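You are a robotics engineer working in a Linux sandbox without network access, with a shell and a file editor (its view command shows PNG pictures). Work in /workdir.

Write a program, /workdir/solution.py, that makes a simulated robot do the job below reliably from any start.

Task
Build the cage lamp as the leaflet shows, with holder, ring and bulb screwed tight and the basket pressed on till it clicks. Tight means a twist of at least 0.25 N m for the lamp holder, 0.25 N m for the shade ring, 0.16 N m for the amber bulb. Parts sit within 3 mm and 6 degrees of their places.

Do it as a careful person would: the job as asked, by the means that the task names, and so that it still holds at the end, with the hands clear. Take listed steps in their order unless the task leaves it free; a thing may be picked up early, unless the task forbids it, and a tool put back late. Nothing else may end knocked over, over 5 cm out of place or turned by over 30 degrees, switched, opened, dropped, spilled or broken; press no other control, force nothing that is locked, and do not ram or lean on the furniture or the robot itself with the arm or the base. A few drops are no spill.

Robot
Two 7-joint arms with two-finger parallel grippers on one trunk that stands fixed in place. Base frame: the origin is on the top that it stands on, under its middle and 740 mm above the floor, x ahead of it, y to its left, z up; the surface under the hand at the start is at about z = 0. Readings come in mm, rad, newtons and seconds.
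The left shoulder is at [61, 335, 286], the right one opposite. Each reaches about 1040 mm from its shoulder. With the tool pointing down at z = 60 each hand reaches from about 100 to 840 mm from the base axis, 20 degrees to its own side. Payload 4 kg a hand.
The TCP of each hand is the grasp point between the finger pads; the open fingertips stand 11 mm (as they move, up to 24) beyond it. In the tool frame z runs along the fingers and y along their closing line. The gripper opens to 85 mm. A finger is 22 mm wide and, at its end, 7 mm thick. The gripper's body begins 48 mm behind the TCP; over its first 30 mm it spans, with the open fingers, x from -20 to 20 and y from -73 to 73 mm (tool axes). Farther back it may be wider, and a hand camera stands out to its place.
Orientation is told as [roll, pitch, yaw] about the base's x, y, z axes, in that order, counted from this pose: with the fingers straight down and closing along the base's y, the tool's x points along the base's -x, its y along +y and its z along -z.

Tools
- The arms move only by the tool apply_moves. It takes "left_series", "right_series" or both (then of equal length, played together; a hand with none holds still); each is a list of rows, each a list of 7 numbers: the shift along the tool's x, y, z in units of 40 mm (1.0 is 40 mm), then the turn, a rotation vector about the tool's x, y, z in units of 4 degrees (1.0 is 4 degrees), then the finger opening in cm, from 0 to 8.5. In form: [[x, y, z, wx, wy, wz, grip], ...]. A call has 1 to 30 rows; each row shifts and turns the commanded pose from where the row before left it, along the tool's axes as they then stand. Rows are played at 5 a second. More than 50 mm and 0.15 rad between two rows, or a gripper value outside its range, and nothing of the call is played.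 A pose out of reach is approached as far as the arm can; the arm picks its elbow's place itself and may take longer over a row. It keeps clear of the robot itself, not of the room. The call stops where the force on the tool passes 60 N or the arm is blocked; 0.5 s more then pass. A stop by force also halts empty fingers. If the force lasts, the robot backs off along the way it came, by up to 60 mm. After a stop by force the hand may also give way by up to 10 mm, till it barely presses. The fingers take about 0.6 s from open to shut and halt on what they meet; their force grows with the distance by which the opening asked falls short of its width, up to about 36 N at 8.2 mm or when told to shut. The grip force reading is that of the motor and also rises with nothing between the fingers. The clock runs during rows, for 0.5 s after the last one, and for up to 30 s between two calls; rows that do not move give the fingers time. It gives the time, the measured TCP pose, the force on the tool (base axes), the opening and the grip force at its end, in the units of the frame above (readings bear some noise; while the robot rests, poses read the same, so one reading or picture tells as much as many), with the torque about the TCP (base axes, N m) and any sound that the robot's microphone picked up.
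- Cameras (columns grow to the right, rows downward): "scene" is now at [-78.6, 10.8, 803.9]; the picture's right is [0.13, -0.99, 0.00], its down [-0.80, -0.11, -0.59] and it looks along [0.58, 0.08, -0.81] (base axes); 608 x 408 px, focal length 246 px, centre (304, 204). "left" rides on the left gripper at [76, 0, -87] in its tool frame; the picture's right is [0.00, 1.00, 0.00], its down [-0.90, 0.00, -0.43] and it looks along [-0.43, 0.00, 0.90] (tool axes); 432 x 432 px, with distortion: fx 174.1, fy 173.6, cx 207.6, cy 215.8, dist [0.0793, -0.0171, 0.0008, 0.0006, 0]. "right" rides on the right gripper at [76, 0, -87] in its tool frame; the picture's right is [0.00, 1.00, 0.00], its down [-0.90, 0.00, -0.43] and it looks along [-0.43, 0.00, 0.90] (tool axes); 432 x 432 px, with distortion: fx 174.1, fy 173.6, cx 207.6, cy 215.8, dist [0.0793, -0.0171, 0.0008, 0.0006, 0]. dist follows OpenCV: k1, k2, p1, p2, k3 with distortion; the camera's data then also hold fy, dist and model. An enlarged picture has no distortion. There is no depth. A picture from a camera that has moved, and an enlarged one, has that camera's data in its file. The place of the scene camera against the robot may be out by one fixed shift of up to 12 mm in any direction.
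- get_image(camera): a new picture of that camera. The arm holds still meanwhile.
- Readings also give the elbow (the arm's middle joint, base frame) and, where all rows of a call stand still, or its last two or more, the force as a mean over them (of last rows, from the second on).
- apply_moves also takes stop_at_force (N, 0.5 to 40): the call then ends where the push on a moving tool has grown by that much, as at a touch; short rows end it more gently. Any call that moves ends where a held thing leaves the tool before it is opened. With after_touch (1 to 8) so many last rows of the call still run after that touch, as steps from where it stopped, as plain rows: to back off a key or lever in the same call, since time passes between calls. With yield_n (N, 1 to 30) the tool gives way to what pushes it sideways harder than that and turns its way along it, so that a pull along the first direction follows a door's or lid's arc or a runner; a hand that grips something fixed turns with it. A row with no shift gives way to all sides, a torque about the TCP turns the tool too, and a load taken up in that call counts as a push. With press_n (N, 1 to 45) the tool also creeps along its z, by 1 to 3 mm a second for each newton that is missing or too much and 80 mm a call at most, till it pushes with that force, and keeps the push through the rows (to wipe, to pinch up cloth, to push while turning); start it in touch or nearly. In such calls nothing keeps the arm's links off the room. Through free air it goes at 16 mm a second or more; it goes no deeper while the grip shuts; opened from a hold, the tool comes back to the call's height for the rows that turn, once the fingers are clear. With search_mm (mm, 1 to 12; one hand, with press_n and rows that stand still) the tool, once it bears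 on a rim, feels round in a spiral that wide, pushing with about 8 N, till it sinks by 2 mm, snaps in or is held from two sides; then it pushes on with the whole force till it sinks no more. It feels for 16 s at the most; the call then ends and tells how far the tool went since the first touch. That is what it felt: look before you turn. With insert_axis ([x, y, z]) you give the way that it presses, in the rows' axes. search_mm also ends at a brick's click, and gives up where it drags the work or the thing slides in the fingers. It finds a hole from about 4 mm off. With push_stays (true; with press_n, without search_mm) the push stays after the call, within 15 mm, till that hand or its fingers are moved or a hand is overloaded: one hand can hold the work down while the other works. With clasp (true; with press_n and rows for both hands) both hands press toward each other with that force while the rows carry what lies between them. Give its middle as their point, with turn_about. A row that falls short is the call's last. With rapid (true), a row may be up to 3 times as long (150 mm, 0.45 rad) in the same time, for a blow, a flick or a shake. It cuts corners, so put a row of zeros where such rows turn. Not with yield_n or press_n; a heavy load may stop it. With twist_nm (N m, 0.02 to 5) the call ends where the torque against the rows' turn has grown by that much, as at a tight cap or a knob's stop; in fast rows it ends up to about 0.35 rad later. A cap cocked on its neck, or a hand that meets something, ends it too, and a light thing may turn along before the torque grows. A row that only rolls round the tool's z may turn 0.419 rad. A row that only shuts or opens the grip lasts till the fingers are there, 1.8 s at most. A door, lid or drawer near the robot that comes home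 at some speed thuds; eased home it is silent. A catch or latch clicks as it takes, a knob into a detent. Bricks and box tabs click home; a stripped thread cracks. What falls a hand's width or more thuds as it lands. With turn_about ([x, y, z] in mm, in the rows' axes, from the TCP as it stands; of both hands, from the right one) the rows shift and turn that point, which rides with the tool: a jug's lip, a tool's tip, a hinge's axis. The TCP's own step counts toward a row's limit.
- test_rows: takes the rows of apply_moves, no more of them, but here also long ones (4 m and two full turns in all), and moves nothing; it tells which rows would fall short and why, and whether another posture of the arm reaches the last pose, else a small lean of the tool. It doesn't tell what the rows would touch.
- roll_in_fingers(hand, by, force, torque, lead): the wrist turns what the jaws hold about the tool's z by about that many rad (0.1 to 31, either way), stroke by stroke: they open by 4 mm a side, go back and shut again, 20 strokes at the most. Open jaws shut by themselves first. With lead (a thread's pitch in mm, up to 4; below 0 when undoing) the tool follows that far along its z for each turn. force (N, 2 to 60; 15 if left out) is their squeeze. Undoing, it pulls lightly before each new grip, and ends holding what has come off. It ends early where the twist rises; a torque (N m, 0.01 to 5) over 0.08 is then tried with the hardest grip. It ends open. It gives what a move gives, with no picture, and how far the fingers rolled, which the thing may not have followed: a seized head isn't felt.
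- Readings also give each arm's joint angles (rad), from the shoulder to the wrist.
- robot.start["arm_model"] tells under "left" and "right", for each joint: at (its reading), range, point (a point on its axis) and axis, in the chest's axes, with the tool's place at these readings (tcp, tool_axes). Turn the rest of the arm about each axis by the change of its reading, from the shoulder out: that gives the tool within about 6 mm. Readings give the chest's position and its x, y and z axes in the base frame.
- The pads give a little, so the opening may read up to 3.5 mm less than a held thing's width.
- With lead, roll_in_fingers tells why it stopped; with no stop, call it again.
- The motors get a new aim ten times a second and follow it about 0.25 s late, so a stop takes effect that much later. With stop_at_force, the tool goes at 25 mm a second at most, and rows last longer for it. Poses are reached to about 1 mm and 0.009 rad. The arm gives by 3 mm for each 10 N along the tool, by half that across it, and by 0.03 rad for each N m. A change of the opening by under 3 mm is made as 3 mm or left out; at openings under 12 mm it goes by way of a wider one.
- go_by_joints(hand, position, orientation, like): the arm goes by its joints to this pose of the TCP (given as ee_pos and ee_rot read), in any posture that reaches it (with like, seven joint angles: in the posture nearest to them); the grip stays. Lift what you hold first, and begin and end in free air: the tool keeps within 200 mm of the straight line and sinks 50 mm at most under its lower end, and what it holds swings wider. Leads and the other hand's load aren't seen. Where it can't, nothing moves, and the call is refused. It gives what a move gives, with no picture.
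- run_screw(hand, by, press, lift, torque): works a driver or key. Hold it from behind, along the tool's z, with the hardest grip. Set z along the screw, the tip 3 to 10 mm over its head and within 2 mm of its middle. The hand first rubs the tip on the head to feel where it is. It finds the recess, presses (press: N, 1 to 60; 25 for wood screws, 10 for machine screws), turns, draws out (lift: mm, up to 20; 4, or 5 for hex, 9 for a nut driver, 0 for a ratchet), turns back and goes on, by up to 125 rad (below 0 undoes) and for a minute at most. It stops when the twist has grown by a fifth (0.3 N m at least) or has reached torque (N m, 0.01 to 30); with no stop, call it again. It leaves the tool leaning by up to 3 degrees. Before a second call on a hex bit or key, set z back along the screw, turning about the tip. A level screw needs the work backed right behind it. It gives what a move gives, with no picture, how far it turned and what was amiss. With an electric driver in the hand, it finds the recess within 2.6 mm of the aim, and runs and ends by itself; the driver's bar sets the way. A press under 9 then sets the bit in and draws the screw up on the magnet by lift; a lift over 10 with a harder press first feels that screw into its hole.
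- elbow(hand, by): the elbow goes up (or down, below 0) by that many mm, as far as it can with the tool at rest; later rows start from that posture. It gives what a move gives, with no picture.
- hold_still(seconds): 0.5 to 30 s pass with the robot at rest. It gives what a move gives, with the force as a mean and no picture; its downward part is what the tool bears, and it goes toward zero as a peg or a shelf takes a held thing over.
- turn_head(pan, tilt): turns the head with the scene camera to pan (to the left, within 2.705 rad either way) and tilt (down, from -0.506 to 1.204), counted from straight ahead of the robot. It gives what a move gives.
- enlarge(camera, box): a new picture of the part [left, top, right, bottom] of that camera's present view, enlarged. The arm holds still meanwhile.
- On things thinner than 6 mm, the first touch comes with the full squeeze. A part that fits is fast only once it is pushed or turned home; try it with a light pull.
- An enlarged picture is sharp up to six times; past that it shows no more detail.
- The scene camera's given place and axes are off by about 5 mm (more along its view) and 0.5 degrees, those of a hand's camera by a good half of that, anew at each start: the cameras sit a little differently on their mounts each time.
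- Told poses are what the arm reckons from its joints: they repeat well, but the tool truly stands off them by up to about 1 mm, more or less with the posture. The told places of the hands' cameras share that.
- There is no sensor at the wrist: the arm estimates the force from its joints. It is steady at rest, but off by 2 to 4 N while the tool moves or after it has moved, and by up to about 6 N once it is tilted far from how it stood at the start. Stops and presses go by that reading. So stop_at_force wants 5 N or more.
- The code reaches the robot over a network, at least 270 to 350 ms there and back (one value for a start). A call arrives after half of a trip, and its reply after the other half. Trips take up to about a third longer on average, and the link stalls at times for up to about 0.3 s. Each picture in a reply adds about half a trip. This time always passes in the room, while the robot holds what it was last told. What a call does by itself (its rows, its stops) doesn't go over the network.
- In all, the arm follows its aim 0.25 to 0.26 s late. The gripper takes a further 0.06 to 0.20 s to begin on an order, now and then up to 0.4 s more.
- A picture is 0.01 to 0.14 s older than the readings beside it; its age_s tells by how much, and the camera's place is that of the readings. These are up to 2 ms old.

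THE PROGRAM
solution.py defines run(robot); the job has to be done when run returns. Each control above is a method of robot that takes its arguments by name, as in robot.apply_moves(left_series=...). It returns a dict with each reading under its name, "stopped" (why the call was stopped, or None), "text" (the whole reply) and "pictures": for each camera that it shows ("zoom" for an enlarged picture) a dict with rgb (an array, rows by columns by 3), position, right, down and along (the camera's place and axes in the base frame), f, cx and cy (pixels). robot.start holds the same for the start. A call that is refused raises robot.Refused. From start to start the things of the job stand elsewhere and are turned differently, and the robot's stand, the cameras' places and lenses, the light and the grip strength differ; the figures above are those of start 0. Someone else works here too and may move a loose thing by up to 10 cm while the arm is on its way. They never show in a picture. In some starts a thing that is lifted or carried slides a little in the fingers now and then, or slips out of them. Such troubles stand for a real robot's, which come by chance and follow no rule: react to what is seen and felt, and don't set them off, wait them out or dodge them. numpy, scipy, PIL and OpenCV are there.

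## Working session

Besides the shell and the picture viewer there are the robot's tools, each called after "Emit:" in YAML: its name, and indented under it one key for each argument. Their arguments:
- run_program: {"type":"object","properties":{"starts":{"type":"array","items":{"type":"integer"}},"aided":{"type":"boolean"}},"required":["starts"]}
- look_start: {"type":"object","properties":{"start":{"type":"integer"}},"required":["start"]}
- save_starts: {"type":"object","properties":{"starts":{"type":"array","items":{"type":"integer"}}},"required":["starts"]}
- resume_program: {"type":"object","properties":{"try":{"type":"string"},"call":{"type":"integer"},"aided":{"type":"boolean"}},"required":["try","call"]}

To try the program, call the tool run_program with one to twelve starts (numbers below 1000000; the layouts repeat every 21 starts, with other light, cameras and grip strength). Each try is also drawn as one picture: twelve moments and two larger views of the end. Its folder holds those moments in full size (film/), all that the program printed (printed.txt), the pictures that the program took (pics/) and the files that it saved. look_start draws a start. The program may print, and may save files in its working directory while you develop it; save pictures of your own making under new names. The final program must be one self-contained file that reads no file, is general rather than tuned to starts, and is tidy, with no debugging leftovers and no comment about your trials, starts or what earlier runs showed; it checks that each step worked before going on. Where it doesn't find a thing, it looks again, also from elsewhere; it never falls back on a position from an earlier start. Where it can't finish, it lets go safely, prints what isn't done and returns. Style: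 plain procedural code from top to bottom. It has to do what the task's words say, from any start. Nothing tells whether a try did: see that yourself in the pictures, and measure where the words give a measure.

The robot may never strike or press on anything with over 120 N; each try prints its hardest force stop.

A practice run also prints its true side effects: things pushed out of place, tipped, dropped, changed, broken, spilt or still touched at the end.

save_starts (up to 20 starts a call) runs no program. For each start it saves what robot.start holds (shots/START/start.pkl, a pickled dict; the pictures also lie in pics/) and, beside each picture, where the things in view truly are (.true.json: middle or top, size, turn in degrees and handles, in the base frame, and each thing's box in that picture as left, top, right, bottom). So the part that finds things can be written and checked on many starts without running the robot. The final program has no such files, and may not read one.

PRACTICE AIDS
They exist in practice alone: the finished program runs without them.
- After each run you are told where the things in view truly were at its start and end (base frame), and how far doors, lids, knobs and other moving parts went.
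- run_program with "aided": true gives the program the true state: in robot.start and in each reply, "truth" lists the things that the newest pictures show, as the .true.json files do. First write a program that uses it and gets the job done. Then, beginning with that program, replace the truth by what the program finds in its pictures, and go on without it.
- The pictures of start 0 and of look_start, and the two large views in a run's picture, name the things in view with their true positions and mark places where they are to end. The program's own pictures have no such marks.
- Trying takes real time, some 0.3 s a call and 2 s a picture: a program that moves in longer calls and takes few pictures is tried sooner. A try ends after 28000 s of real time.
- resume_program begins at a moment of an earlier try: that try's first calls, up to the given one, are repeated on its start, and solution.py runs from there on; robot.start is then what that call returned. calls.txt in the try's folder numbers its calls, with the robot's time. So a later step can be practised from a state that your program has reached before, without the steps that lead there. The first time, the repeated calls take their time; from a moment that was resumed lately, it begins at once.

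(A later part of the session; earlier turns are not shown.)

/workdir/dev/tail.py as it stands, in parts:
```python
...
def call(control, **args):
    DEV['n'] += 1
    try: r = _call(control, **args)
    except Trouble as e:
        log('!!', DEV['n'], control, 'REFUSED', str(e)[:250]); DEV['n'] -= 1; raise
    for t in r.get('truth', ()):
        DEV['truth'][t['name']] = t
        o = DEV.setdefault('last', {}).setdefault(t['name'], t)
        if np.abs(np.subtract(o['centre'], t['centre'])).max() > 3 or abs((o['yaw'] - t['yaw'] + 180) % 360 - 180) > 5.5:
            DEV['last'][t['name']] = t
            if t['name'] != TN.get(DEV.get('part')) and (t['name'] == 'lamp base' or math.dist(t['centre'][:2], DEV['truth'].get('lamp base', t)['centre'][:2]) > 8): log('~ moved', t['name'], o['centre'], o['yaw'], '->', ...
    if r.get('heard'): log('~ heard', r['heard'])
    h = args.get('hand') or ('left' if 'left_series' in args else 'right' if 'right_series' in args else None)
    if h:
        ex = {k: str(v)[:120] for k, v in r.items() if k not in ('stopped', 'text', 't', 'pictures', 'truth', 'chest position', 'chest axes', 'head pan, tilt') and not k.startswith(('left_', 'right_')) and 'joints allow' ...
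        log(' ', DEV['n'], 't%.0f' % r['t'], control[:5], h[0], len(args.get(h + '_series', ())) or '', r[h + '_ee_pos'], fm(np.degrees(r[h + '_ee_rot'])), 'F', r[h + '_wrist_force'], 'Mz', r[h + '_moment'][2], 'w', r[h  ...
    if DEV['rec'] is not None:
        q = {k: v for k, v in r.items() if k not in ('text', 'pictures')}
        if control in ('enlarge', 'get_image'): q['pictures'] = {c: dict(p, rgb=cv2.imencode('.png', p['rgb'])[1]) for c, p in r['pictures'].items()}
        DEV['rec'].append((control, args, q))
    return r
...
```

Emit:
run_program:
  starts: [128,131,132,133,135,136,137,139,142,143,145,146]
  aided: true

```text
start 128: the program ran to its end; ended at 909 s after 484 calls; force stops 0; side effects: none; picture: runs/025_start128/film.png
truly, at the start (base frame, mm): lamp base middle [473.0, 7.0, 45.0], turned 76.0 degrees; brass stem middle [597.0, -123.0, 27.0], turned 58.0 degrees; holder cup middle [625.0, -220.0, 21.0], turned 90.0 degrees; cage crown middle [461.0, -329.0, 30.0], turned -1.0 degrees; lamp holder middle [652.0, -411.0, 27.0], turned 158.0 degrees; shade ring middle [664.0, 376.0, 12.0], turned 171.0 degrees; amber bulb middle [608.0, 289.0, 32.0], turned -6.0 degrees; cage basket middle [423.0, 381.0, 60.0], turned 167.0 degrees; lamp stem board middle [510.0, -230.0, 11.0], turned 90.0 degrees; lamp bulb board middle [491.0, 281.0, 14.0], turned 82.0 degrees; cage lamp leaflet middle [197.0, 16.0, 133.0], turned 88.0 degrees
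truly, at the end (base frame, mm): lamp base middle [473.0, 7.0, 45.0], turned 77.0 degrees; brass stem middle [474.0, 7.0, 60.0], turned 88.0 degrees; holder cup middle [473.0, 7.0, 89.0], turned 104.0 degrees; cage crown middle [475.0, 7.0, 133.0], turned 76.0 degrees; lamp holder middle [473.0, 7.0, 111.0], turned -132.0 degrees; shade ring middle [473.0, 7.0, 121.0], turned 74.0 degrees; amber bulb middle [473.0, 7.0, 168.0], turned 86.0 degrees; cage basket middle [475.0, 7.0, 200.0], turned 136.0 degrees
Trying again, as the fingers did not get around the cup.
The lamp is built.

start 131: the program ran to its end; ended at 1067 s after 527 calls; force stops 0; side effects: none; picture: runs/025_start131/film.png
truly, at the start (base frame, mm): lamp base middle [491.0, 42.0, 45.0], turned -38.0 degrees; brass stem middle [370.0, -116.0, 27.0], turned -124.0 degrees; holder cup middle [465.0, -153.0, 21.0], turned 116.0 degrees; cage crown middle [242.0, -194.0, 30.0], turned -69.0 degrees; lamp holder middle [455.0, -270.0, 38.0], turned -70.0 degrees; shade ring middle [727.0, 28.0, 14.0], turned -113.0 degrees; amber bulb middle [785.0, 170.0, 32.0], turned -159.0 degrees; cage basket middle [666.0, 250.0, 61.0], turned 135.0 degrees; cage lamp leaflet middle [288.0, 233.0, 133.0], turned 51.0 degrees; lamp stem board middle [351.0, -171.0, 11.0], turned 39.0 degrees; lamp bulb board middle [714.0, 191.0, 14.0], turned 56.0 degrees
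truly, at the end (base frame, mm): lamp base middle [492.0, 43.0, 45.0], turned -39.0 degrees; brass stem middle [492.0, 43.0, 60.0], turned 67.0 degrees; holder cup middle [493.0, 43.0, 89.0], turned 125.0 degrees; cage crown middle [492.0, 45.0, 133.0], turned 19.0 degrees; lamp holder middle [492.0, 43.0, 111.0], turned -19.0 degrees; shade ring middle [492.0, 43.0, 121.0], turned -85.0 degrees; amber bulb middle [492.0, 43.0, 168.0], turned -60.0 degrees; cage basket middle [492.0, 45.0, 200.0], turned 79.0 degrees; cage lamp leaflet middle [288.0, 233.0, 133.0], turned 51.0 degrees
Trying again, as the stem slipped out of the fingers.
Trying again, as the ring slipped out of the fingers.
Trying again, as the bulb slipped out of the fingers.
The lamp is built.

start 132: the program ran to its end; ended at 1058 s after 544 calls; force stops 0; side effects: none; picture: runs/025_start132/film.png
truly, at the start (base frame, mm): lamp base middle [492.0, 22.0, 45.0], turned 93.0 degrees; brass stem middle [576.0, -82.0, 10.0], turned -1.0 degrees; holder cup middle [660.0, -257.0, 21.0], turned 30.0 degrees; cage crown middle [473.0, -297.0, 30.0], turned 95.0 degrees; lamp holder middle [617.0, -342.0, 38.0], turned -11.0 degrees; shade ring middle [680.0, 164.0, 11.0], turned -41.0 degrees; amber bulb middle [654.0, 271.0, 32.0], turned 160.0 degrees; cage basket middle [459.0, 349.0, 61.0], turned -31.0 degrees; lamp stem board middle [511.0, -228.0, 11.0], turned 90.0 degrees; cage lamp leaflet middle [197.0, -47.0, 133.0], turned 93.0 degrees; lamp bulb board middle [515.0, 282.0, 14.0], turned 78.0 degrees
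truly, at the end (base frame, mm): lamp base middle [492.0, 23.0, 45.0], turned 93.0 degrees; brass stem middle [492.0, 23.0, 60.0], turned -148.0 degrees; holder cup middle [491.0, 24.0, 89.0], turned 90.0 degrees; cage crown middle [492.0, 24.0, 133.0], turned 93.0 degrees; lamp holder middle [492.0, 23.0, 111.0], turned -16.0 degrees; shade ring middle [492.0, 23.0, 121.0], turned -51.0 degrees; amber bulb middle [492.0, 23.0, 168.0], turned -115.0 degrees; cage basket middle [492.0, 24.0, 200.0], turned -27.0 degrees
Trying again, as the fingers did not get around the crown.
Trying again, as the lamp is not where it stood.
The lamp is built.

start 133: the program ran to its end; ended at 1234 s after 621 calls; force stops 0; side effects: none; picture: runs/025_start133/film.png
truly, at the start (base frame, mm): lamp base middle [472.0, 48.0, 45.0], turned -57.0 degrees; brass stem middle [507.0, -262.0, 10.0], turned 44.0 degrees; holder cup middle [405.0, -259.0, 21.0], turned 42.0 degrees; cage crown middle [320.0, -127.0, 30.0], turned 36.0 degrees; lamp holder middle [356.0, -335.0, 38.0], turned 155.0 degrees; shade ring middle [709.0, 26.0, 13.0], turned -76.0 degrees; amber bulb middle [850.0, 212.0, 32.0], turned 155.0 degrees; cage basket middle [665.0, 202.0, 61.0], turned 127.0 degrees; lamp stem board middle [320.0, -181.0, 11.0], turned 42.0 degrees
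truly, at the end (base frame, mm): lamp base middle [472.0, 48.0, 45.0], turned -57.0 degrees; holder cup middle [472.0, 48.0, 89.0], turned 118.0 degrees; cage crown middle [472.0, 50.0, 133.0], turned -3.0 degrees; lamp holder middle [472.0, 48.0, 111.0], turned -126.0 degrees; shade ring middle [472.0, 48.0, 121.0], turned -67.0 degrees; amber bulb middle [472.0, 48.0, 168.0], turned 119.0 degrees; cage basket middle [472.0, 50.0, 200.0], turned 116.0 degrees; cage lamp leaflet middle [280.0, 208.0, 133.0], turned 45.0 degrees
Trying again, as the lamp is not where it stood.
Trying again, as the lamp is not where it stood.
Trying again, as the lamp is not where it stood.
The lamp is built.

start 135: the program ran to its end; ended at 927 s after 500 calls; force stops 0; side effects: none; picture: runs/025_start135/film.png
truly, at the start (base frame, mm): lamp base middle [490.0, -7.0, 45.0], turned 84.0 degrees; brass stem middle [568.0, -167.0, 27.0], turned -139.0 degrees; holder cup middle [637.0, -126.0, 19.0], turned -106.0 degrees; cage crown middle [445.0, -320.0, 30.0], turned -158.0 degrees; lamp holder middle [635.0, -357.0, 38.0], turned -167.0 degrees; shade ring middle [646.0, 263.0, 16.0], turned -27.0 degrees; amber bulb middle [456.0, 174.0, 22.0], turned -47.0 degrees; cage basket middle [450.0, 378.0, 61.0], turned 95.0 degrees; lamp stem board middle [509.0, -275.0, 11.0], turned 100.0 degrees; cage lamp leaflet middle [203.0, -4.0, 133.0], turned 90.0 degrees; lamp bulb board middle [532.0, 337.0, 14.0], turned 96.0 degrees
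truly, at the end (base frame, mm): lamp base middle [490.0, -7.0, 45.0], turned 83.0 degrees; brass stem middle [491.0, -8.0, 60.0], turned -133.0 degrees; holder cup middle [491.0, -7.0, 89.0], turned -89.0 degrees; cage crown middle [491.0, -7.0, 133.0], turned -157.0 degrees; lamp holder middle [490.0, -7.0, 111.0], turned -176.0 degrees; shade ring middle [490.0, -7.0, 121.0], turned -62.0 degrees; amber bulb middle [490.0, -7.0, 168.0], turned -131.0 degrees; cage basket middle [491.0, -7.0, 200.0], turned 82.0 degrees
Trying again, as the fingers did not get around the ring.
The lamp is built.

start 136: the program ran to its end; ended at 733 s after 379 calls; force stops 0; side effects: none; picture: runs/025_start136/film.png
truly, at the start (base frame, mm): lamp base middle [439.0, 36.0, 45.0], turned -120.0 degrees; brass stem middle [475.0, -223.0, 27.0], turned -48.0 degrees; holder cup middle [425.0, -185.0, 21.0], turned 101.0 degrees; cage crown middle [273.0, -139.0, 30.0], turned 46.0 degrees; lamp holder middle [342.0, -343.0, 38.0], turned -168.0 degrees; shade ring middle [707.0, 63.0, 16.0], turned -99.0 degrees; amber bulb middle [896.0, 197.0, 32.0], turned 94.0 degrees; cage basket middle [669.0, 244.0, 61.0], turned 50.0 degrees; cage lamp leaflet middle [295.0, 234.0, 133.0], turned 49.0 degrees; lamp stem board middle [312.0, -178.0, 11.0], turned 46.0 degrees; lamp bulb board middle [711.0, 209.0, 14.0], turned 50.0 degrees
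truly, at the end (base frame, mm): lamp base middle [439.0, 36.0, 45.0], turned -120.0 degrees; brass stem middle [440.0, 37.0, 60.0], turned -35.0 degrees; holder cup middle [439.0, 37.0, 89.0], turned 98.0 degrees; cage crown middle [438.0, 37.0, 133.0], turned 0.0 degrees; lamp holder middle [439.0, 36.0, 111.0], turned -94.0 degrees; shade ring middle [439.0, 36.0, 121.0], turned 167.0 degrees; amber bulb middle [892.0, 204.0, 28.0], turned 120.0 degrees; cage basket middle [669.0, 244.0, 61.0], turned 50.0 degrees; cage lamp leaflet middle [295.0, 234.0, 133.0], turned 49.0 degrees
Trying again, as the crown slipped out of the fingers.
Trying again, as the ring slipped out of the fingers.
Trying again, as no way was found to take the bulb.
Trying again, as no way was found to take the bulb.
Trying again, as no way was found to take the bulb.
Trying again, as no way was found to take the bulb.
Trying again, as no way was found to take the bulb.
Trying again, as no way was found to take the bulb.
Trying again, as no way was found to take the bulb.
Stopped, as the bulb could not be mounted. Not mounted: bulb, basket.

start 137: the program ran to its end; ended at 1099 s after 574 calls; force stops 0; side effects: none; picture: runs/025_start137/film.png
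truly, at the start (base frame, mm): lamp base middle [474.0, 24.0, 45.0], turned -106.0 degrees; brass stem middle [639.0, -120.0, 27.0], turned 34.0 degrees; holder cup middle [664.0, -212.0, 18.0], turned -50.0 degrees; cage crown middle [442.0, -277.0, 30.0], turned -95.0 degrees; lamp holder middle [625.0, -325.0, 38.0], turned 119.0 degrees; shade ring middle [586.0, 234.0, 16.0], turned 95.0 degrees; amber bulb middle [598.0, 331.0, 32.0], turned 127.0 degrees; cage basket middle [449.0, 291.0, 61.0], turned 93.0 degrees; lamp stem board middle [496.0, -245.0, 11.0], turned 98.0 degrees; lamp bulb board middle [504.0, 293.0, 14.0], turned 93.0 degrees; cage lamp leaflet middle [186.0, -42.0, 133.0], turned 92.0 degrees
truly, at the end (base frame, mm): lamp base middle [475.0, 24.0, 45.0], turned -107.0 degrees; brass stem middle [475.0, 24.0, 60.0], turned 46.0 degrees; holder cup middle [474.0, 24.0, 89.0], turned 104.0 degrees; cage crown middle [473.0, 25.0, 133.0], turned -46.0 degrees; lamp holder middle [475.0, 24.0, 111.0], turned 101.0 degrees; shade ring middle [475.0, 24.0, 121.0], turned 39.0 degrees; amber bulb middle [475.0, 24.0, 168.0], turned 75.0 degrees; cage basket middle [473.0, 25.0, 200.0], turned 75.0 degrees
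Trying again, as the lamp is not where it stood.
Trying again, as the lamp is not where it stood.
Trying again, as the lamp is not where it stood.
The lamp is built.

start 139: the program ran to its end; ended at 1163 s after 602 calls; force stops 0; side effects: none; picture: runs/025_start139/film.png
truly, at the start (base frame, mm): lamp base middle [506.0, 15.0, 45.0], turned 84.0 degrees; brass stem middle [429.0, -80.0, 10.0], turned 177.0 degrees; holder cup middle [670.0, -131.0, 21.0], turned -8.0 degrees; cage crown middle [447.0, -225.0, 30.0], turned 85.0 degrees; lamp holder middle [638.0, -317.0, 38.0], turned -177.0 degrees; shade ring middle [654.0, 197.0, 16.0], turned -75.0 degrees; amber bulb middle [648.0, 337.0, 32.0], turned -172.0 degrees; cage basket middle [457.0, 244.0, 61.0], turned 91.0 degrees; lamp stem board middle [502.0, -230.0, 11.0], turned 85.0 degrees; lamp bulb board middle [508.0, 285.0, 14.0], turned 97.0 degrees; cage lamp leaflet middle [203.0, 31.0, 133.0], turned 91.0 degrees
truly, at the end (base frame, mm): lamp base middle [507.0, 15.0, 45.0], turned 84.0 degrees; brass stem middle [507.0, 15.0, 60.0], turned 83.0 degrees; holder cup middle [506.0, 16.0, 89.0], turned 14.0 degrees; cage crown middle [506.0, 16.0, 133.0], turned 83.0 degrees; lamp holder middle [507.0, 15.0, 111.0], turned -141.0 degrees; shade ring middle [507.0, 15.0, 121.0], turned -111.0 degrees; amber bulb middle [507.0, 15.0, 168.0], turned -35.0 degrees; cage basket middle [506.0, 16.0, 200.0], turned 23.0 degrees
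Trying again, as the lamp is not where it stood.
Trying again, as the lamp is not where it stood.
The lamp is built.

start 142: the program ran to its end; ended at 355 s after 175 calls; force stops 0; side effects: cl basket is still touched; picture: runs/025_start142/film.png
truly, at the start (base frame, mm): lamp base middle [491.0, -9.0, 45.0], turned 34.0 degrees; brass stem middle [701.0, -27.0, 27.0], turned 31.0 degrees; holder cup middle [731.0, -122.0, 21.0], turned -150.0 degrees; cage crown middle [651.0, -237.0, 30.0], turned 141.0 degrees; lamp holder middle [921.0, -156.0, 27.0], turned 58.0 degrees; shade ring middle [466.0, 186.0, 16.0], turned 130.0 degrees; amber bulb middle [435.0, 267.0, 32.0], turned -71.0 degrees; cage basket middle [239.0, 263.0, 61.0], turned -37.0 degrees; lamp bulb board middle [325.0, 185.0, 14.0], turned 131.0 degrees; cage lamp leaflet middle [279.0, -225.0, 133.0], turned 129.0 degrees; lamp stem board middle [686.0, -194.0, 11.0], turned 141.0 degrees
truly, at the end (base frame, mm): lamp base middle [491.0, -9.0, 45.0], turned 34.0 degrees; brass stem middle [491.0, -8.0, 60.0], turned 94.0 degrees; cage crown middle [651.0, -237.0, 30.0], turned 141.0 degrees; shade ring middle [466.0, 186.0, 16.0], turned 130.0 degrees; amber bulb middle [431.0, 265.0, 32.0], turned -161.0 degrees; cage basket middle [161.0, 240.0, 59.0], turned -64.0 degrees; lamp bulb board middle [325.0, 185.0, 14.0], turned 131.0 degrees
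Trying again, as the cup slipped out of the fingers.
Trying again, as the cup slipped out of the fingers.
too many seeks

start 143: the program crashed; ended at 810 s after 413 calls; force stops 0; side effects: cl bulb is still touched; picture: runs/025_start143/film.png
truly, at the start (base frame, mm): lamp base middle [441.0, -34.0, 45.0], turned 147.0 degrees; brass stem middle [708.0, 20.0, 10.0], turned 151.0 degrees; holder cup middle [640.0, -66.0, 21.0], turned -117.0 degrees; cage crown middle [663.0, -234.0, 30.0], turned 150.0 degrees; lamp holder middle [862.0, -190.0, 29.0], turned 5.0 degrees; shade ring middle [373.0, 293.0, 16.0], turned 49.0 degrees; amber bulb middle [559.0, 135.0, 23.0], turned 123.0 degrees; cage basket middle [245.0, 164.0, 61.0], turned 138.0 degrees; cage lamp leaflet middle [282.0, -210.0, 133.0], turned 133.0 degrees; lamp bulb board middle [286.0, 234.0, 14.0], turned 130.0 degrees; lamp stem board middle [690.0, -186.0, 11.0], turned 150.0 degrees
truly, at the end (base frame, mm): lamp base middle [440.0, -33.0, 45.0], turned 147.0 degrees; brass stem middle [441.0, -34.0, 60.0], turned -65.0 degrees; holder cup middle [441.0, -34.0, 89.0], turned -109.0 degrees; cage crown middle [439.0, -32.0, 133.0], turned -154.0 degrees; lamp holder middle [440.0, -33.0, 111.0], turned -127.0 degrees; shade ring middle [440.0, -33.0, 121.0], turned -26.0 degrees; amber bulb middle [439.0, -33.0, 227.0], turned 48.0 degrees; cage basket middle [245.0, 164.0, 61.0], turned 138.0 degrees; cage lamp leaflet middle [282.0, -210.0, 133.0], turned 133.0 degrees; pipe bender lever middle [82.0, -804.0, 379.0], turned to -0.0 degrees (shut 0.0, open 80.0); lamp bulb board middle [286.0, 234.0, 14.0], turned 130.0 degrees; lamp stem board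 middle [690.0, -186.0, 11.0], turned 150.0 degrees
truly, parts that move: pipe bender lever turns from 0 (shut) to 80 (open) degrees: -0 at the start, -0 to -0 on the way, -0 at the end
Traceback (most recent call last):
  File "solution.py", line 1669, in run
    try: _run(robot)
         ~~~~^^^^^^^
  File "solution.py", line 1561, in run
    mount(left[0])
    ~~~~~^^^^^^^^^
  File "solution.py", line 1650, in mount
    DEV['part'] = name; return _mount(name)
                               ~~~~~~^^^^^^
  File "solution.py", line 1623, in g
    out = f(*a, **k)
  File "solution.py", line 1536, in mount
    build(name)
    ~~~~~^^^^^^
  File "solution.py", line 1506, in build
    width = put_on(hand)
  File "solution.py", line 1652, in put_on
    o = _put_on(hand); log('= put_on', o, 'underside %.1f' % underside(hand)); return o
  File "solution.py", line 1623, in g
    out = f(*a, **k)
  File "solution.py", line 1342, in put_on
    view, _ = locate_lamp(hand, (name, compose(tool(hand), W["held"][1])))
              ~~~~~~~~~~~^^^^^^^^^^^^^^^^^^^^^^^^^^^^^^^^^^^^^^^^^^^^^^^^^
  File "solution.py", line 1623, in g
    out = f(*a, **k)
  File "solution.py", line 1178, in locate_lamp
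    view = lamp_view(hand, middle("lamp", pose), size, cover)
  File "solution.py", line 1163, in lamp_view
    view = hand_view(hand, point, half)
  File "solution.py", line 304, in hand_view
    view = make_view(hand, call("enlarge", camera=hand, box=box)["pictures"]["zoom"])
                           ~~~~^^^^^^^^^^^^^^^^^^^^^^^^^^^^^^^^^
  File "solution.py", line 1595, in call
    if np.abs(np.subtract(o['centre'], t['centre'])).max() > 3 or abs((o['yaw'] - t['yaw'] + 180) % 360 - 180) > 5.5:
                                                                       ~^^^^^^^
KeyError: 'yaw'

start 145: the program ran to its end; ended at 1176 s after 617 calls; force stops 0; side effects: none; picture: runs/025_start145/film.png
truly, at the start (base frame, mm): lamp base middle [529.0, -73.0, 45.0], turned 69.0 degrees; brass stem middle [654.0, -269.0, 27.0], turned 141.0 degrees; holder cup middle [649.0, -334.0, 21.0], turned 86.0 degrees; cage crown middle [453.0, -455.0, 30.0], turned -171.0 degrees; lamp holder middle [639.0, -198.0, 27.0], turned 140.0 degrees; shade ring middle [677.0, 140.0, 13.0], turned -111.0 degrees; amber bulb middle [614.0, 300.0, 32.0], turned -133.0 degrees; cage basket middle [437.0, 293.0, 61.0], turned -1.0 degrees; lamp bulb board middle [511.0, 202.0, 14.0], turned 85.0 degrees; cage lamp leaflet middle [189.0, 1.0, 133.0], turned 89.0 degrees; lamp stem board middle [498.0, -357.0, 11.0], turned 88.0 degrees
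truly, at the end (base frame, mm): lamp base middle [530.0, -72.0, 45.0], turned 70.0 degrees; brass stem middle [530.0, -72.0, 60.0], turned 143.0 degrees; holder cup middle [530.0, -73.0, 89.0], turned 142.0 degrees; cage crown middle [529.0, -72.0, 133.0], turned -119.0 degrees; lamp holder middle [530.0, -72.0, 111.0], turned 139.0 degrees; shade ring middle [530.0, -72.0, 121.0], turned -133.0 degrees; amber bulb middle [530.0, -72.0, 168.0], turned -60.0 degrees; cage basket middle [529.0, -72.0, 200.0], turned -59.0 degrees
The lamp is built.

start 146: the program ran to its end; ended at 425 s after 195 calls; force stops 0; side effects: none; picture: runs/025_start146/film.png
truly, at the start (base frame, mm): lamp base middle [398.0, 32.0, 45.0], turned 135.0 degrees; brass stem middle [378.0, -87.0, 19.0], turned 145.0 degrees; holder cup middle [357.0, -244.0, 21.0], turned 45.0 degrees; cage crown middle [188.0, -158.0, 30.0], turned -133.0 degrees; lamp holder middle [212.0, -380.0, 26.0], turned -43.0 degrees; shade ring middle [503.0, 167.0, 16.0], turned -71.0 degrees; amber bulb middle [619.0, 2.0, 23.0], turned -35.0 degrees; cage basket middle [658.0, 293.0, 61.0], turned 58.0 degrees; cage lamp leaflet middle [292.0, 283.0, 133.0], turned 50.0 degrees; lamp stem board middle [269.0, -170.0, 11.0], turned 45.0 degrees; lamp bulb board middle [634.0, 189.0, 14.0], turned 43.0 degrees
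truly, at the end (base frame, mm): lamp base middle [396.0, 34.0, 45.0], turned 134.0 degrees; brass stem middle [397.0, 35.0, 60.0], turned 135.0 degrees; holder cup middle [396.0, 34.0, 90.0], turned 44.0 degrees; cage crown middle [188.0, -158.0, 30.0], turned -133.0 degrees; lamp holder middle [212.0, -380.0, 26.0], turned -43.0 degrees; shade ring middle [503.0, 167.0, 16.0], turned -71.0 degrees; amber bulb middle [619.0, 2.0, 23.0], turned -35.0 degrees; cage basket middle [658.0, 293.0, 61.0], turned 58.0 degrees; lamp bulb board middle [634.0, 189.0, 14.0], turned 43.0 degrees; cage lamp leaflet middle [292.0, 283.0, 133.0], turned 50.0 degrees
Trying again, as the holder is nowhere to be seen.
Trying again, as the holder is nowhere to be seen.
too many seeks
```

```bash
cd /workdir && sed -i "s/for t in r.get('truth', ()):/for t in [t for t in r.get('truth', ()) if 'yaw' in t and 'centre' in t]:/" dev/tail.py && for s in 128 131 132 133 135 136 137 139 143 145; do echo "== $s"; grep -E "= tighten|!!|heard|moved" runs/025_start$s/log.txt | cut -c1-220; done
```

```text
== 128
!! take the fingers did not get around the cup
= tighten True turned 1466 call 234 Fz 13.5 12 2 0 4 15 14 9 -1 22 2 1 4 15 9 18 10 24 4 1 28 0 26 38 16 43 39 29 44 35 22 46 42 73 59 59 68
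~ moved amber bulb [608.0, 289.0, 32.0] -6.0 -> [609.0, 291.0, 31.0] 78.0 t 90
= tighten True turned 1096 call 356 Fz 12.1 3 9 10 9 9 18 12 13 8 14 17 14 10 10 10 15 16 12 9 3 4 18 20 21 29 36 41 50 55 74
= tighten True turned 1081 call 449 Fz 13.6 21 15 17 19 23 24 27 23 21 27 30 34 35 40 38 38 41 47 38 35 50
~ heard snap
  478 t899 apply l 1 [474.4, 7.1, 264.9] [-0.1, 1.1, 136.1] F [-3.5, 7.4, 23.3] Mz 0.04 w 23.2 39.1  E [253.0, 227.0, 645.0]  {'heard': 'snap'}
== 131
~ heard thud
  55 t144 go_by r  [369.8, -115.4, 166.7] [0.0, 0.4, -32.7] F [2.8, 2.8, -1.5] Mz 0.05 w 0.0 26.9 [0.39, 0.36, -0.27, 1.94, 0.12, 0.86, 1.85] E [197.0, -280.0, 681.0] stopped (right hand): the held thing left the tool; t
!! put_on the stem slipped out of the fingers
= tighten True turned 1470 call 235 Fz 9.1 -9 -3 -4 9 -1 -4 4 6 1 8 -5 -11 15 -7 9 13 5 -16 17 8 13 -1 31 -1 17 21 -1 14 40 -12 26 42 28 36 55 64 45 61
!! take the ring slipped out of the fingers
= tighten True turned 1088 call 363 Fz 8.2 1 17 21 7 -9 -13 8 12 13 12 1 3 11 12 -4 7 -4 21 14 19 32 34 40 56 70
!! take the bulb slipped out of the fingers
= tighten True turned 1084 call 492 Fz 13.9 -4 -7 1 3 0 0 1 1 2 10 5 14 20 15 12 14 18 18 27 25 26 63 71
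~ heard snap
  521 t1057 apply l 1 [492.3, 44.3, 265.8] [-0.2, 0.8, 138.7] F [-5.5, 5.0, 24.3] Mz 0.09 w 23.2 38.3  E [254.0, 242.0, 649.0]  {'heard': 'snap'}
== 132
= tighten True turned 1469 call 223 Fz 12.8 6 9 7 8 10 3 21 14 9 17 11 2 11 9 24 2 0 3 12 11 10 15 22 26 34 46 13 31 -1 42 0 56 53 58 40 54 84 76
!! take the fingers did not get around the crown
~ moved amber bulb [654.0, 271.0, 32.0] 160.0 -> [660.0, 284.0, 32.0] 67.0 t 92
= tighten True turned 1100 call 363 Fz 14.3 8 -2 -1 7 1 7 6 -4 8 -4 6 5 8 -3 -1 0 6 6 17 8 0 5 -8 2 20 -6 18 29 37 46 43 52
!! 386 go_by_joints REFUSED the robot refused a call (it found no way there; nothing moved)
!! 386 go_by_joints REFUSED the robot refused a call (it found no way there; nothing moved)
!! locate_lamp the lamp is not where it stood
!! put_on the lamp is not where it stood
= tighten True turned 1079 call 503 Fz 8.9 -12 -10 -2 7 4 4 10 13 13 17 12 14 18 15 21 39 40 37 36 34
~ heard snap
  536 t1048 apply l 1 [491.9, 23.9, 265.4] [0.2, 0.7, 153.1] F [-4.4, 5.2, 22.8] Mz 0.02 w 23.1 43.7  E [259.0, 229.0, 643.0]  {'heard': 'snap'}
== 133
= tighten True turned 1473 call 226 Fz 11.7 -6 -4 -12 0 8 -8 -4 -1 -2 0 -8 -5 -1 8 -5 -5 12 12 9 11 -10 -19 -19 20 28 2 13 30 27 30 33 9 19 29 50 3 55 52 74 57
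~ moved amber bulb [850.0, 212.0, 32.0] 155.0 -> [849.0, 210.0, 31.0] -117.0 t 90
= tighten True turned 1086 call 344 Fz 9.4 -1 -2 -2 -1 1 1 4 0 -2 -3 -4 2 1 -1 -1 3 7 14 18 16 30 36 43 62
!! locate_lamp the lamp is not where it stood
!! put_on the lamp is not where it stood
!! locate_lamp the lamp is not where it stood
!! put_on the lamp is not where it stood
!! locate_lamp the lamp is not where it stood
!! put_on the lamp is not where it stood
!! 490 go_by_joints REFUSED the robot refused a call (it found no way there; nothing moved)
= tighten True turned 1084 call 585 Fz 13.0 11 3 5 16 29 24 26 20 21 17 31 19 35 25 22 25 13 30 13 18 28 81 84
~ heard snap
  614 t1222 apply l 1 [472.4, 49.9, 265.7] [0.3, 0.5, 177.2] F [-4.1, 5.3, 23.5] Mz 0.11 w 22.8 42.8  E [239.0, 248.0, 658.0]  {'heard': 'snap'}
== 135
= tighten True turned 1463 call 228 Fz 14.1 3 -16 -1 -7 1 1 -6 0 8 11 5 16 17 3 13 12 8 18 21 23 14 26 29 36 0 17 32 47 41 38 46 43 50 66
!! take the fingers did not get around the ring
= tighten True turned 1097 call 367 Fz 14.3 17 23 21 12 16 15 18 13 9 6 14 3 27 -15 22 -7 28 5 12 18 15 29 7 22 28 35 37 42 40 70 62
= tighten True turned 1084 call 462 Fz 13.0 3 18 20 18 18 12 37 32 24 41 47 32 28 41 35 43 20 50 39 36 30 33 71
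~ heard snap
  494 t918 apply l 1 [491.0, -7.7, 267.7] [-0.1, 0.7, 143.1] F [-7.1, 4.1, 22.9] Mz 0.29 w 22.8 35.1  E [267.0, 211.0, 632.0]  {'heard': 'snap'}
== 136
= tighten True turned 1461 call 200 Fz 15.7 -11 -8 6 5 -7 -4 5 -19 -10 -12 -8 -6 0 18 15 21 20 11 23 11 12 36 23 24 22 7 45 39 42 52 58 64 66
!! take the crown slipped out of the fingers
~ moved amber bulb [896.0, 197.0, 32.0] 94.0 -> [887.0, 196.0, 31.0] -177.0 t 90
~ moved amber bulb [887.0, 196.0, 31.0] -177.0 -> [892.0, 204.0, 28.0] 120.0 t 70
!! take the ring slipped out of the fingers
= tighten True turned 1094 call 351 Fz 10.6 15 16 16 16 17 16 14 15 16 13 15 20 20 14 18 18 15 16 18 20 25 24 22 34 41 43 51 66 55
!! take no way was found to take the bulb
!! take no way was found to take the bulb
!! take no way was found to take the bulb
!! take no way was found to take the bulb
!! take no way was found to take the bulb
!! take no way was found to take the bulb
!! take no way was found to take the bulb
!! mount the bulb could not be mounted
== 137
= tighten True turned 1471 call 224 Fz 11.5 -19 -19 -21 -10 -12 -17 -14 -17 -13 -5 2 -10 -17 -14 -1 -18 -6 -20 18 3 18 -4 20 18 15 12 22 23 2 33 20 23 18 56 49 25 42 75 74
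~ moved amber bulb [598.0, 331.0, 32.0] 127.0 -> [599.0, 332.0, 31.0] 37.0 t 90
= tighten True turned 1098 call 353 Fz 13.6 10 11 2 6 3 0 -3 1 -6 -9 -7 0 -1 -3 4 -1 2 -1 -12 -3 2 -1 -2 10 17 19 29 36 50 53 65
!! locate_lamp the lamp is not where it stood
!! put_on the lamp is not where it stood
!! locate_lamp the lamp is not where it stood
!! put_on the lamp is not where it stood
!! locate_lamp the lamp is not where it stood
!! put_on the lamp is not where it stood
= tighten True turned 1082 call 536 Fz 14.2 13 19 17 19 22 18 18 22 20 21 16 20 22 32 36 39 36 35 33 28 62 95
~ heard snap
  568 t1089 apply l 1 [473.3, 24.7, 264.8] [-0.3, 0.2, 74.8] F [-5.1, 5.5, 24.7] Mz 0.06 w 23.3 43.3  E [249.0, 235.0, 649.0]  {'heard': 'snap'}
== 139
~ moved cage crown [447.0, -225.0, 30.0] 85.0 -> [474.0, -223.0, 30.0] 85.0 t 0
~ moved cage crown [474.0, -223.0, 30.0] 85.0 -> [515.0, -221.0, 30.0] 86.0 t 0
~ moved cage crown [515.0, -221.0, 30.0] 86.0 -> [527.0, -220.0, 30.0] 86.0 t 0
!! 74 go_by_joints REFUSED the robot refused a call (it found no way there; nothing moved)
= tighten True turned 1476 call 241 Fz 10.2 -33 -26 -15 -27 -29 -33 -30 -31 -26 -20 -37 -29 -28 -29 -25 -37 -14 -17 -43 -51 -18 -12 -10 -12 -14 -9 -1 -49 -47 -53 12 -33 0 13 22 27 40 35 49 60 65 61
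~ moved amber bulb [648.0, 337.0, 32.0] -172.0 -> [649.0, 335.0, 31.0] -83.0 t 90
~ moved amber bulb [649.0, 335.0, 31.0] -83.0 -> [652.0, 324.0, 32.0] -76.0 t 95
= tighten True turned 1100 call 368 Fz 5.2 13 6 5 -3 -2 1 -5 -12 -3 -14 -9 5 -3 -6 -13 1 -3 -10 -5 -6 -9 -5 1 3 7 22 17 16 28 26 54 67
!! locate_lamp the lamp is not where it stood
!! put_on the lamp is not where it stood
!! 395 go_by_joints REFUSED the robot refused a call (it found no way there; nothing moved)
!! locate_lamp the lamp is not where it stood
!! put_on the lamp is not where it stood
= tighten True turned 1087 call 561 Fz 9.8 -30 -31 -28 -26 -25 -21 -17 -15 -12 -6 -5 -4 -2 -6 0 0 4 11 5 8 26 45 39 40 48
~ heard snap
  594 t1152 apply l 1 [505.6, 15.9, 267.2] [-0.6, -0.4, 23.5] F [-6.5, 5.0, 22.2] Mz 0.15 w 23.2 40.6  E [274.0, 227.0, 633.0]  {'heard': 'snap'}
== 143
!! 65 go_by_joints REFUSED the robot refused a call (it found no way there; nothing moved)
= tighten True turned 1476 call 258 Fz 9.5 15 14 12 16 11 17 6 15 18 13 19 28 22 20 9 16 14 21 22 14 20 21 18 24 23 17 12 27 36 38 31 33 47 45 52 64 36 48 47 51 70 79
= tighten True turned 1106 call 388 Fz 9.3 18 21 26 17 13 17 17 17 11 16 10 16 12 15 24 16 14 13 4 6 18 22 30 33 36 23 7 22 25 30 35 43 42 55 57 65
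!! 408 go_by_joints REFUSED the robot refused a call (it found no way there; nothing moved)
== 145
~ moved amber bulb [614.0, 300.0, 32.0] -133.0 -> [609.0, 304.0, 31.0] 144.0 t 90
~ moved amber bulb [609.0, 304.0, 31.0] 144.0 -> [545.0, 380.0, 22.0] -30.0 t 90
= tighten True turned 1473 call 232 Fz 9.0 -14 -9 -7 -7 1 4 9 5 5 0 3 5 6 4 7 2 -3 -1 10 15 4 9 9 14 18 25 20 21 21 15 30 24 20 35 37 46 46 54 55 57
= tighten False turned 171 call 372 Fz 5.2 23 19 15 7 19 15 13 12 17 21 25 21 12 7 16 5 12 15 13 8 9 8 6 11 9 6 3 9 9 3 -6 -4 -4 -2 -1 -3 0 12 19 22 15 24 21 9 6 11 2 3 2 10 11 18 17 18 19 13 19 13 11 4
= tighten True turned 1088 call 426 Fz 8.2 0 8 6 0 5 6 0 4 -4 5 2 -2 1 -3 0 2 6 6 12 30 38 39 45 45 66
= tighten False turned 327 call 528 Fz 5.6 16 24 28 21 12 10 9 3 -3 1 3 2 13 9 4 3 7 4 0 -5 -5 -1 -6 -3 5 5 9 11 17 14 19 20 19 25 19 19 24 21 21 14 15 20 20 15 6 9 9 9 -1 -1 -1 2 0 1 2 2 -1 0
= tighten True turned 1085 call 581 Fz 9.6 21 26 16 16 15 11 20 29 32 26 22 20 22 17 16 13 12 21 22 26 23 49 61 64
~ heard snap
  611 t1165 apply l 1 [528.7, -71.6, 265.5] [-0.2, 1.0, 121.0] F [-5.5, 5.6, 23.5] Mz 0.18 w 23.2 39.5  E [308.0, 159.0, 580.0]  {'heard': 'snap'}
```

```bash
cd /workdir && grep -n -B14 -A6 "moved amber" runs/025_start136/log.txt | cut -c1-230 | head -90; grep -n -A25 "> mount bulb" runs/025_start136/log.txt | cut -c1-250
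```

```text
298-> plan_take ring call 242
299-= plan_take ring  left [698.3, 70.0, 32.0] z[0.0, 0.0, -1.0] w74 lean0
300-  243 t469 apply l 1 [299.8, 519.7, 389.6] [-0.2, 0.1, 180.0] F [0.9, -0.1, -0.7] Mz 0.05 w 74.5 0.1  E [48.0, 331.0, 706.0]  
301-  244 t472 go_by r  [299.1, -520.2, 389.9] [0.1, -0.1, -179.9] F [1.2, 0.7, 1.3] Mz -0.15 w 22.8 0.1 [-0.36, -0.03, 0.31, 1.62, 0.01, 1.55, 0.66] E [48.0, -332.0, 706.0]  
302-  245 t476 go_by l  [698.1, 69.8, 122.0] [0.0, 0.1, 179.9] F [-0.5, -0.4, -1.0] Mz 0.04 w 74.5 0.0 [0.37, 1.11, -0.07, 0.59, 0.06, 1.44, -0.4] E [414.0, 199.0, 472.0]  
303-> measure ring False call 247
304-= measure ring False  0.90 o[707.4, 63.0, 9.0] m[707.4, 63.0, 15.5] t0.0 h0
305-= locate left ring R043_locate True o[707.4, 63.0, 9.0] m[707.4, 63.0, 15.5] t0.0 h0 TRUE ring [707.0, 63.0, 16.0] y-99.0 t0
306-> plan_take ring call 247
307-= plan_take ring  left [707.4, 63.0, 31.5] z[0.0, 0.0, -1.0] w74 lean0
308-  248 t480 apply l 1 [707.1, 63.1, 120.7] [-0.1, 0.0, 179.9] F [0.9, -0.8, 0.0] Mz 0.02 w 74.5 0.1  E [422.0, 193.0, 452.0]  
309-  249 t482 apply l 3 [707.1, 63.1, 76.8] [0.0, 0.1, 179.9] F [0.5, 0.1, 0.2] Mz 0.16 w 74.5 0.1  E [426.0, 192.0, 442.0]  
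310-  250 t485 apply l 9 [707.4, 63.2, 31.3] [0.0, 0.0, 179.9] F [0.2, 1.7, 0.6] Mz 0.1 w 74.5 0.0  E [432.0, 190.0, 425.0]  
311-= see_in_hand left ring R044_see_in_hand was [0.0, 0.2, 22.3] now [0.3, 0.1, 21.1] d0.2 world o[707.7, 63.1, 10.2] m[707.8, 63.1, 16.7] t0.2 h-0 TRUE ring [707.0, 63.0, 16.0] y-99.0 t0
312:~ moved amber bulb [896.0, 197.0, 32.0] 94.0 -> [887.0, 196.0, 31.0] -177.0 t 90
313-  252 t488 apply l 1 [707.5, 63.1, 31.8] [0.0, 0.1, 179.9] F [-0.4, 1.8, 2.8] Mz 0.1 w 53.2 39.9  E [432.0, 191.0, 425.0]  
314:~ moved amber bulb [887.0, 196.0, 31.0] -177.0 -> [892.0, 204.0, 28.0] 120.0 t 70
315-  253 t490 apply l 8 [707.5, 63.0, 50.6] [0.0, 0.2, 179.9] F [0.3, -0.2, -0.2] Mz -0.09 w 16.8 2.7  E [429.0, 191.0, 433.0] stopped in row 7 (left hand): the held thing left the tool; the comman {'stopped in row 7 (left hand)'
316-!! take the ring slipped out of the fingers
317-> get_clear call 253
318-  254 t491 apply l 1 [707.5, 63.0, 50.5] [0.0, 0.1, 179.9] F [0.1, 0.1, -1.3] Mz -0.05 w 26.9 0.2  E [429.0, 191.0, 433.0]  
319-  255 t493 apply l 7 [707.1, 63.5, 140.6] [0.0, 0.1, 179.9] F [0.1, -0.1, -1.9] Mz 0.07 w 26.9 0.1  E [420.0, 193.0, 455.0]  
320-> take ring call 255
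435:> mount bulb call 356
436-> take bulb call 356
437-> plan_take bulb call 356
438-= plan_take bulb  None
439-  357 t673 apply l 1 [438.0, 37.0, 233.0] [0.2, -0.1, 59.8] F [0.1, 0.5, -0.9] Mz 0.04 w 60.4 0.1  E [336.0, 327.0, 604.0]  
440-  358 t677 go_by l  [828.4, 239.7, 177.5] [-0.1, 19.9, 150.0] F [-1.5, 1.1, -0.1] Mz 0.24 w 60.4 0.0 [0.04, 1.05, -0.07, 0.61, -0.1, 1.17, 0.49] E [425.0, 323.0, 495.0]  
441-> measure bulb False call 360
442-= measure bulb False  1.32 o[890.6, 251.5, 12.5] m[892.2, 204.7, 28.7] t70.9 h-88
443-= locate left bulb R054_locate True o[890.6, 251.5, 12.5] m[892.2, 204.7, 28.7] t70.9 h-88 TRUE bulb [892.0, 204.0, 28.0] y120.0 t70
444-> plan_take bulb call 360
445-= plan_take bulb  None
446-!! take no way was found to take the bulb
447-> get_clear call 360
448-> take bulb call 360
449-> plan_take bulb call 360
450-= plan_take bulb  None
451-  361 t684 go_by l  [832.5, 238.4, 179.8] [-0.2, 20.0, 149.9] F [0.6, 0.2, -0.5] Mz 0.17 w 60.4 0.0 [0.04, 1.07, -0.07, 0.57, -0.1, 1.19, 0.48] E [428.0, 321.0, 490.0]  
452-> measure bulb False call 363
453-= measure bulb False  1.30 o[890.5, 251.5, 12.4] m[892.1, 204.7, 28.6] t70.9 h-88
454-= locate left bulb R055_locate True o[890.5, 251.5, 12.4] m[892.1, 204.7, 28.6] t70.9 h-88 TRUE bulb [892.0, 204.0, 28.0] y120.0 t70
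455-> plan_take bulb call 363
456-= plan_take bulb  None
457-!! take no way was found to take the bulb
458-> get_clear call 363
459-> take bulb call 363
460-> plan_take bulb call 363
```

```bash
cd /workdir && grep -n -B4 -A2 "moved amber" runs/025_start145/log.txt runs/025_start128/log.txt runs/025_start132/log.txt runs/025_start137/log.txt -h | cut -c1-200
```

```text
144-> set_down left call 110
145-  111 t252 go_by l  [644.7, -170.0, 334.0] [-37.9, 54.0, 34.7] F [1.1, 1.5, -3.0] Mz -0.07 w 38.8 39.8 [0.22, 1.1, -0.54, 0.56, -0.6, 1.3, 1.87] E [425.0, 253.0, 480.0]  
146-  112 t259 go_by l  [525.4, 110.8, 335.3] [-22.6, -42.8, 91.7] F [0.1, -0.5, -0.6] Mz -0.08 w 38.8 39.9 [0.93, 0.61, 0.12, 1.23, 0.71, 1.6, 0.78] E [210.0, 138.0, 629.0]  
147-  113 t261 go_by l  [524.7, 110.8, 114.7] [0.0, -47.7, 60.3] F [0.4, -2.0, -0.5] Mz 0.23 w 38.8 39.5 [0.89, 0.89, 0.04, 1.48, 0.79, 1.24, 0.77] E [270.0, 78.0, 550.0]  
148:~ moved amber bulb [614.0, 300.0, 32.0] -133.0 -> [609.0, 304.0, 31.0] 144.0 t 90
149-  114 t265 apply l 13 [525.2, 110.8, 65.4] [0.5, -47.6, 59.8] F [-0.5, 0.1, 1.1] Mz 0.01 w 38.8 39.1 [0.89, 0.98, 0.04, 1.48, 0.81, 1.18, 0.71] E [284.0, 60.0, 519.0] stopped in row 13 (left hand)
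150:~ moved amber bulb [609.0, 304.0, 31.0] 144.0 -> [545.0, 380.0, 22.0] -30.0 t 90
151-  115 t267 apply l 1 [525.3, 110.8, 65.4] [0.5, -47.6, 59.8] F [-0.2, 0.0, 0.7] Mz 0.01 w 60.0 0.1  E [284.0, 60.0, 519.0]  
152-  116 t269 apply l 7 [492.1, 52.4, 126.4] [0.5, -47.6, 59.8] F [-1.9, 0.8, 0.0] Mz -0.48 w 60.0 0.0  E [251.0, 55.0, 540.0]  
--
337-  268 t528 apply l 5 [682.6, 391.2, 117.7] [6.4, -11.3, -169.6] F [1.1, 1.7, -0.2] Mz 0.15 w 74.5 0.1  E [430.0, 392.0, 477.0]  
338-  269 t529 apply l 3 [675.2, 384.9, 73.5] [6.4, -11.3, -169.6] F [-0.1, 2.0, -0.5] Mz 0.18 w 74.5 0.1  E [432.0, 390.0, 473.0]  
339-  270 t532 apply l 9 [668.3, 378.0, 29.7] [6.4, -11.3, -169.6] F [1.2, 1.9, -0.3] Mz 0.2 w 74.5 0.0  E [438.0, 387.0, 462.0]  
340-= see_in_hand left ring R047_see_in_hand was [-0.1, -0.2, 22.2] now [-0.0, -1.0, 22.5] d0.9 world o[664.2, 375.7, 7.6] m[665.4, 376.6, 14.0] t13.1 h10 TRUE ring [664.0, 376.0, 12.0] y171.0 t13
341:~ moved amber bulb [608.0, 289.0, 32.0] -6.0 -> [609.0, 291.0, 31.0] 78.0 t 90
342-  272 t535 apply l 1 [668.2, 378.3, 30.0] [6.3, -11.3, -169.6] F [0.9, 1.8, -0.6] Mz 0.18 w 52.9 38.7  E [438.0, 387.0, 463.0]  
343-  273 t537 apply l 8 [668.2, 378.4, 49.5] [6.3, -11.3, -169.6] F [1.2, 4.6, -0.9] Mz 0.19 w 52.9 38.8  E [433.0, 387.0, 472.0]  
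--
345-  273 t544 apply l 3 [696.0, 159.3, 118.6] [0.1, -8.4, 167.0] F [0.6, 0.9, 0.5] Mz 0.02 w 74.2 0.1  E [439.0, 238.0, 444.0]  
346-  274 t545 apply l 3 [689.2, 161.1, 73.7] [0.1, -8.4, 167.0] F [-0.5, -0.5, 2.0] Mz -0.08 w 74.2 0.1  E [439.0, 239.0, 445.0]  
347-  275 t548 apply l 9 [683.0, 162.4, 28.8] [0.1, -8.5, 167.0] F [-1.6, 0.8, 1.1] Mz 0.09 w 74.2 0.1  E [442.0, 239.0, 436.0]  
348-= see_in_hand left ring R048_see_in_hand was [-0.2, -0.3, 22.2] now [0.1, -0.5, 22.8] d1.1 world o[679.9, 163.6, 6.2] m[680.9, 163.3, 12.6] t9.7 h-13 TRUE ring [680.0, 164.0, 11.0] y-41.0 t10
349:~ moved amber bulb [654.0, 271.0, 32.0] 160.0 -> [660.0, 284.0, 32.0] 67.0 t 92
350-  277 t551 apply l 1 [683.2, 162.3, 29.0] [0.1, -8.4, 167.0] F [-1.5, 0.6, 1.0] Mz 0.08 w 54.1 44.0  E [442.0, 239.0, 436.0]  
351-  278 t553 apply l 8 [683.0, 162.8, 48.9] [0.1, -8.4, 167.0] F [-0.4, -0.2, -0.8] Mz -0.11 w 54.1 43.9  E [439.0, 240.0, 446.0]  
--
328-  264 t516 apply l 2 [586.5, 234.2, 121.5] [0.0, 0.0, 179.8] F [-0.2, 0.7, 1.3] Mz 0.08 w 74.4 0.0  E [331.0, 291.0, 605.0]  
329-  265 t517 apply l 3 [585.5, 233.8, 76.0] [0.0, 0.0, 179.7] F [-1.1, 0.5, 1.6] Mz 0.03 w 74.4 0.0  E [350.0, 287.0, 587.0]  
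330-  266 t520 apply l 9 [586.1, 233.8, 31.2] [0.0, 0.0, 179.7] F [0.0, 0.8, 1.7] Mz -0.03 w 74.4 0.0  E [371.0, 283.0, 565.0]  
331-= see_in_hand left ring R046_see_in_hand was [0.0, -0.3, 22.2] now [-0.0, -0.5, 20.9] d0.1 world o[586.1, 234.3, 10.3] m[586.1, 234.3, 16.8] t0.1 h-0 TRUE ring [586.0, 234.0, 16.0] y95.0 t0
332:~ moved amber bulb [598.0, 331.0, 32.0] 127.0 -> [599.0, 332.0, 31.0] 37.0 t 90
333-  268 t522 apply l 1 [586.0, 233.9, 31.1] [0.0, 0.1, 179.7] F [-0.1, 1.0, 1.7] Mz -0.03 w 53.6 43.8  E [371.0, 283.0, 565.0]  
334-  269 t525 apply l 8 [586.6, 233.8, 51.2] [0.0, 0.1, 179.7] F [-0.3, 1.0, -0.1] Mz -0.1 w 53.6 43.6  E [362.0, 285.0, 575.0]  
```

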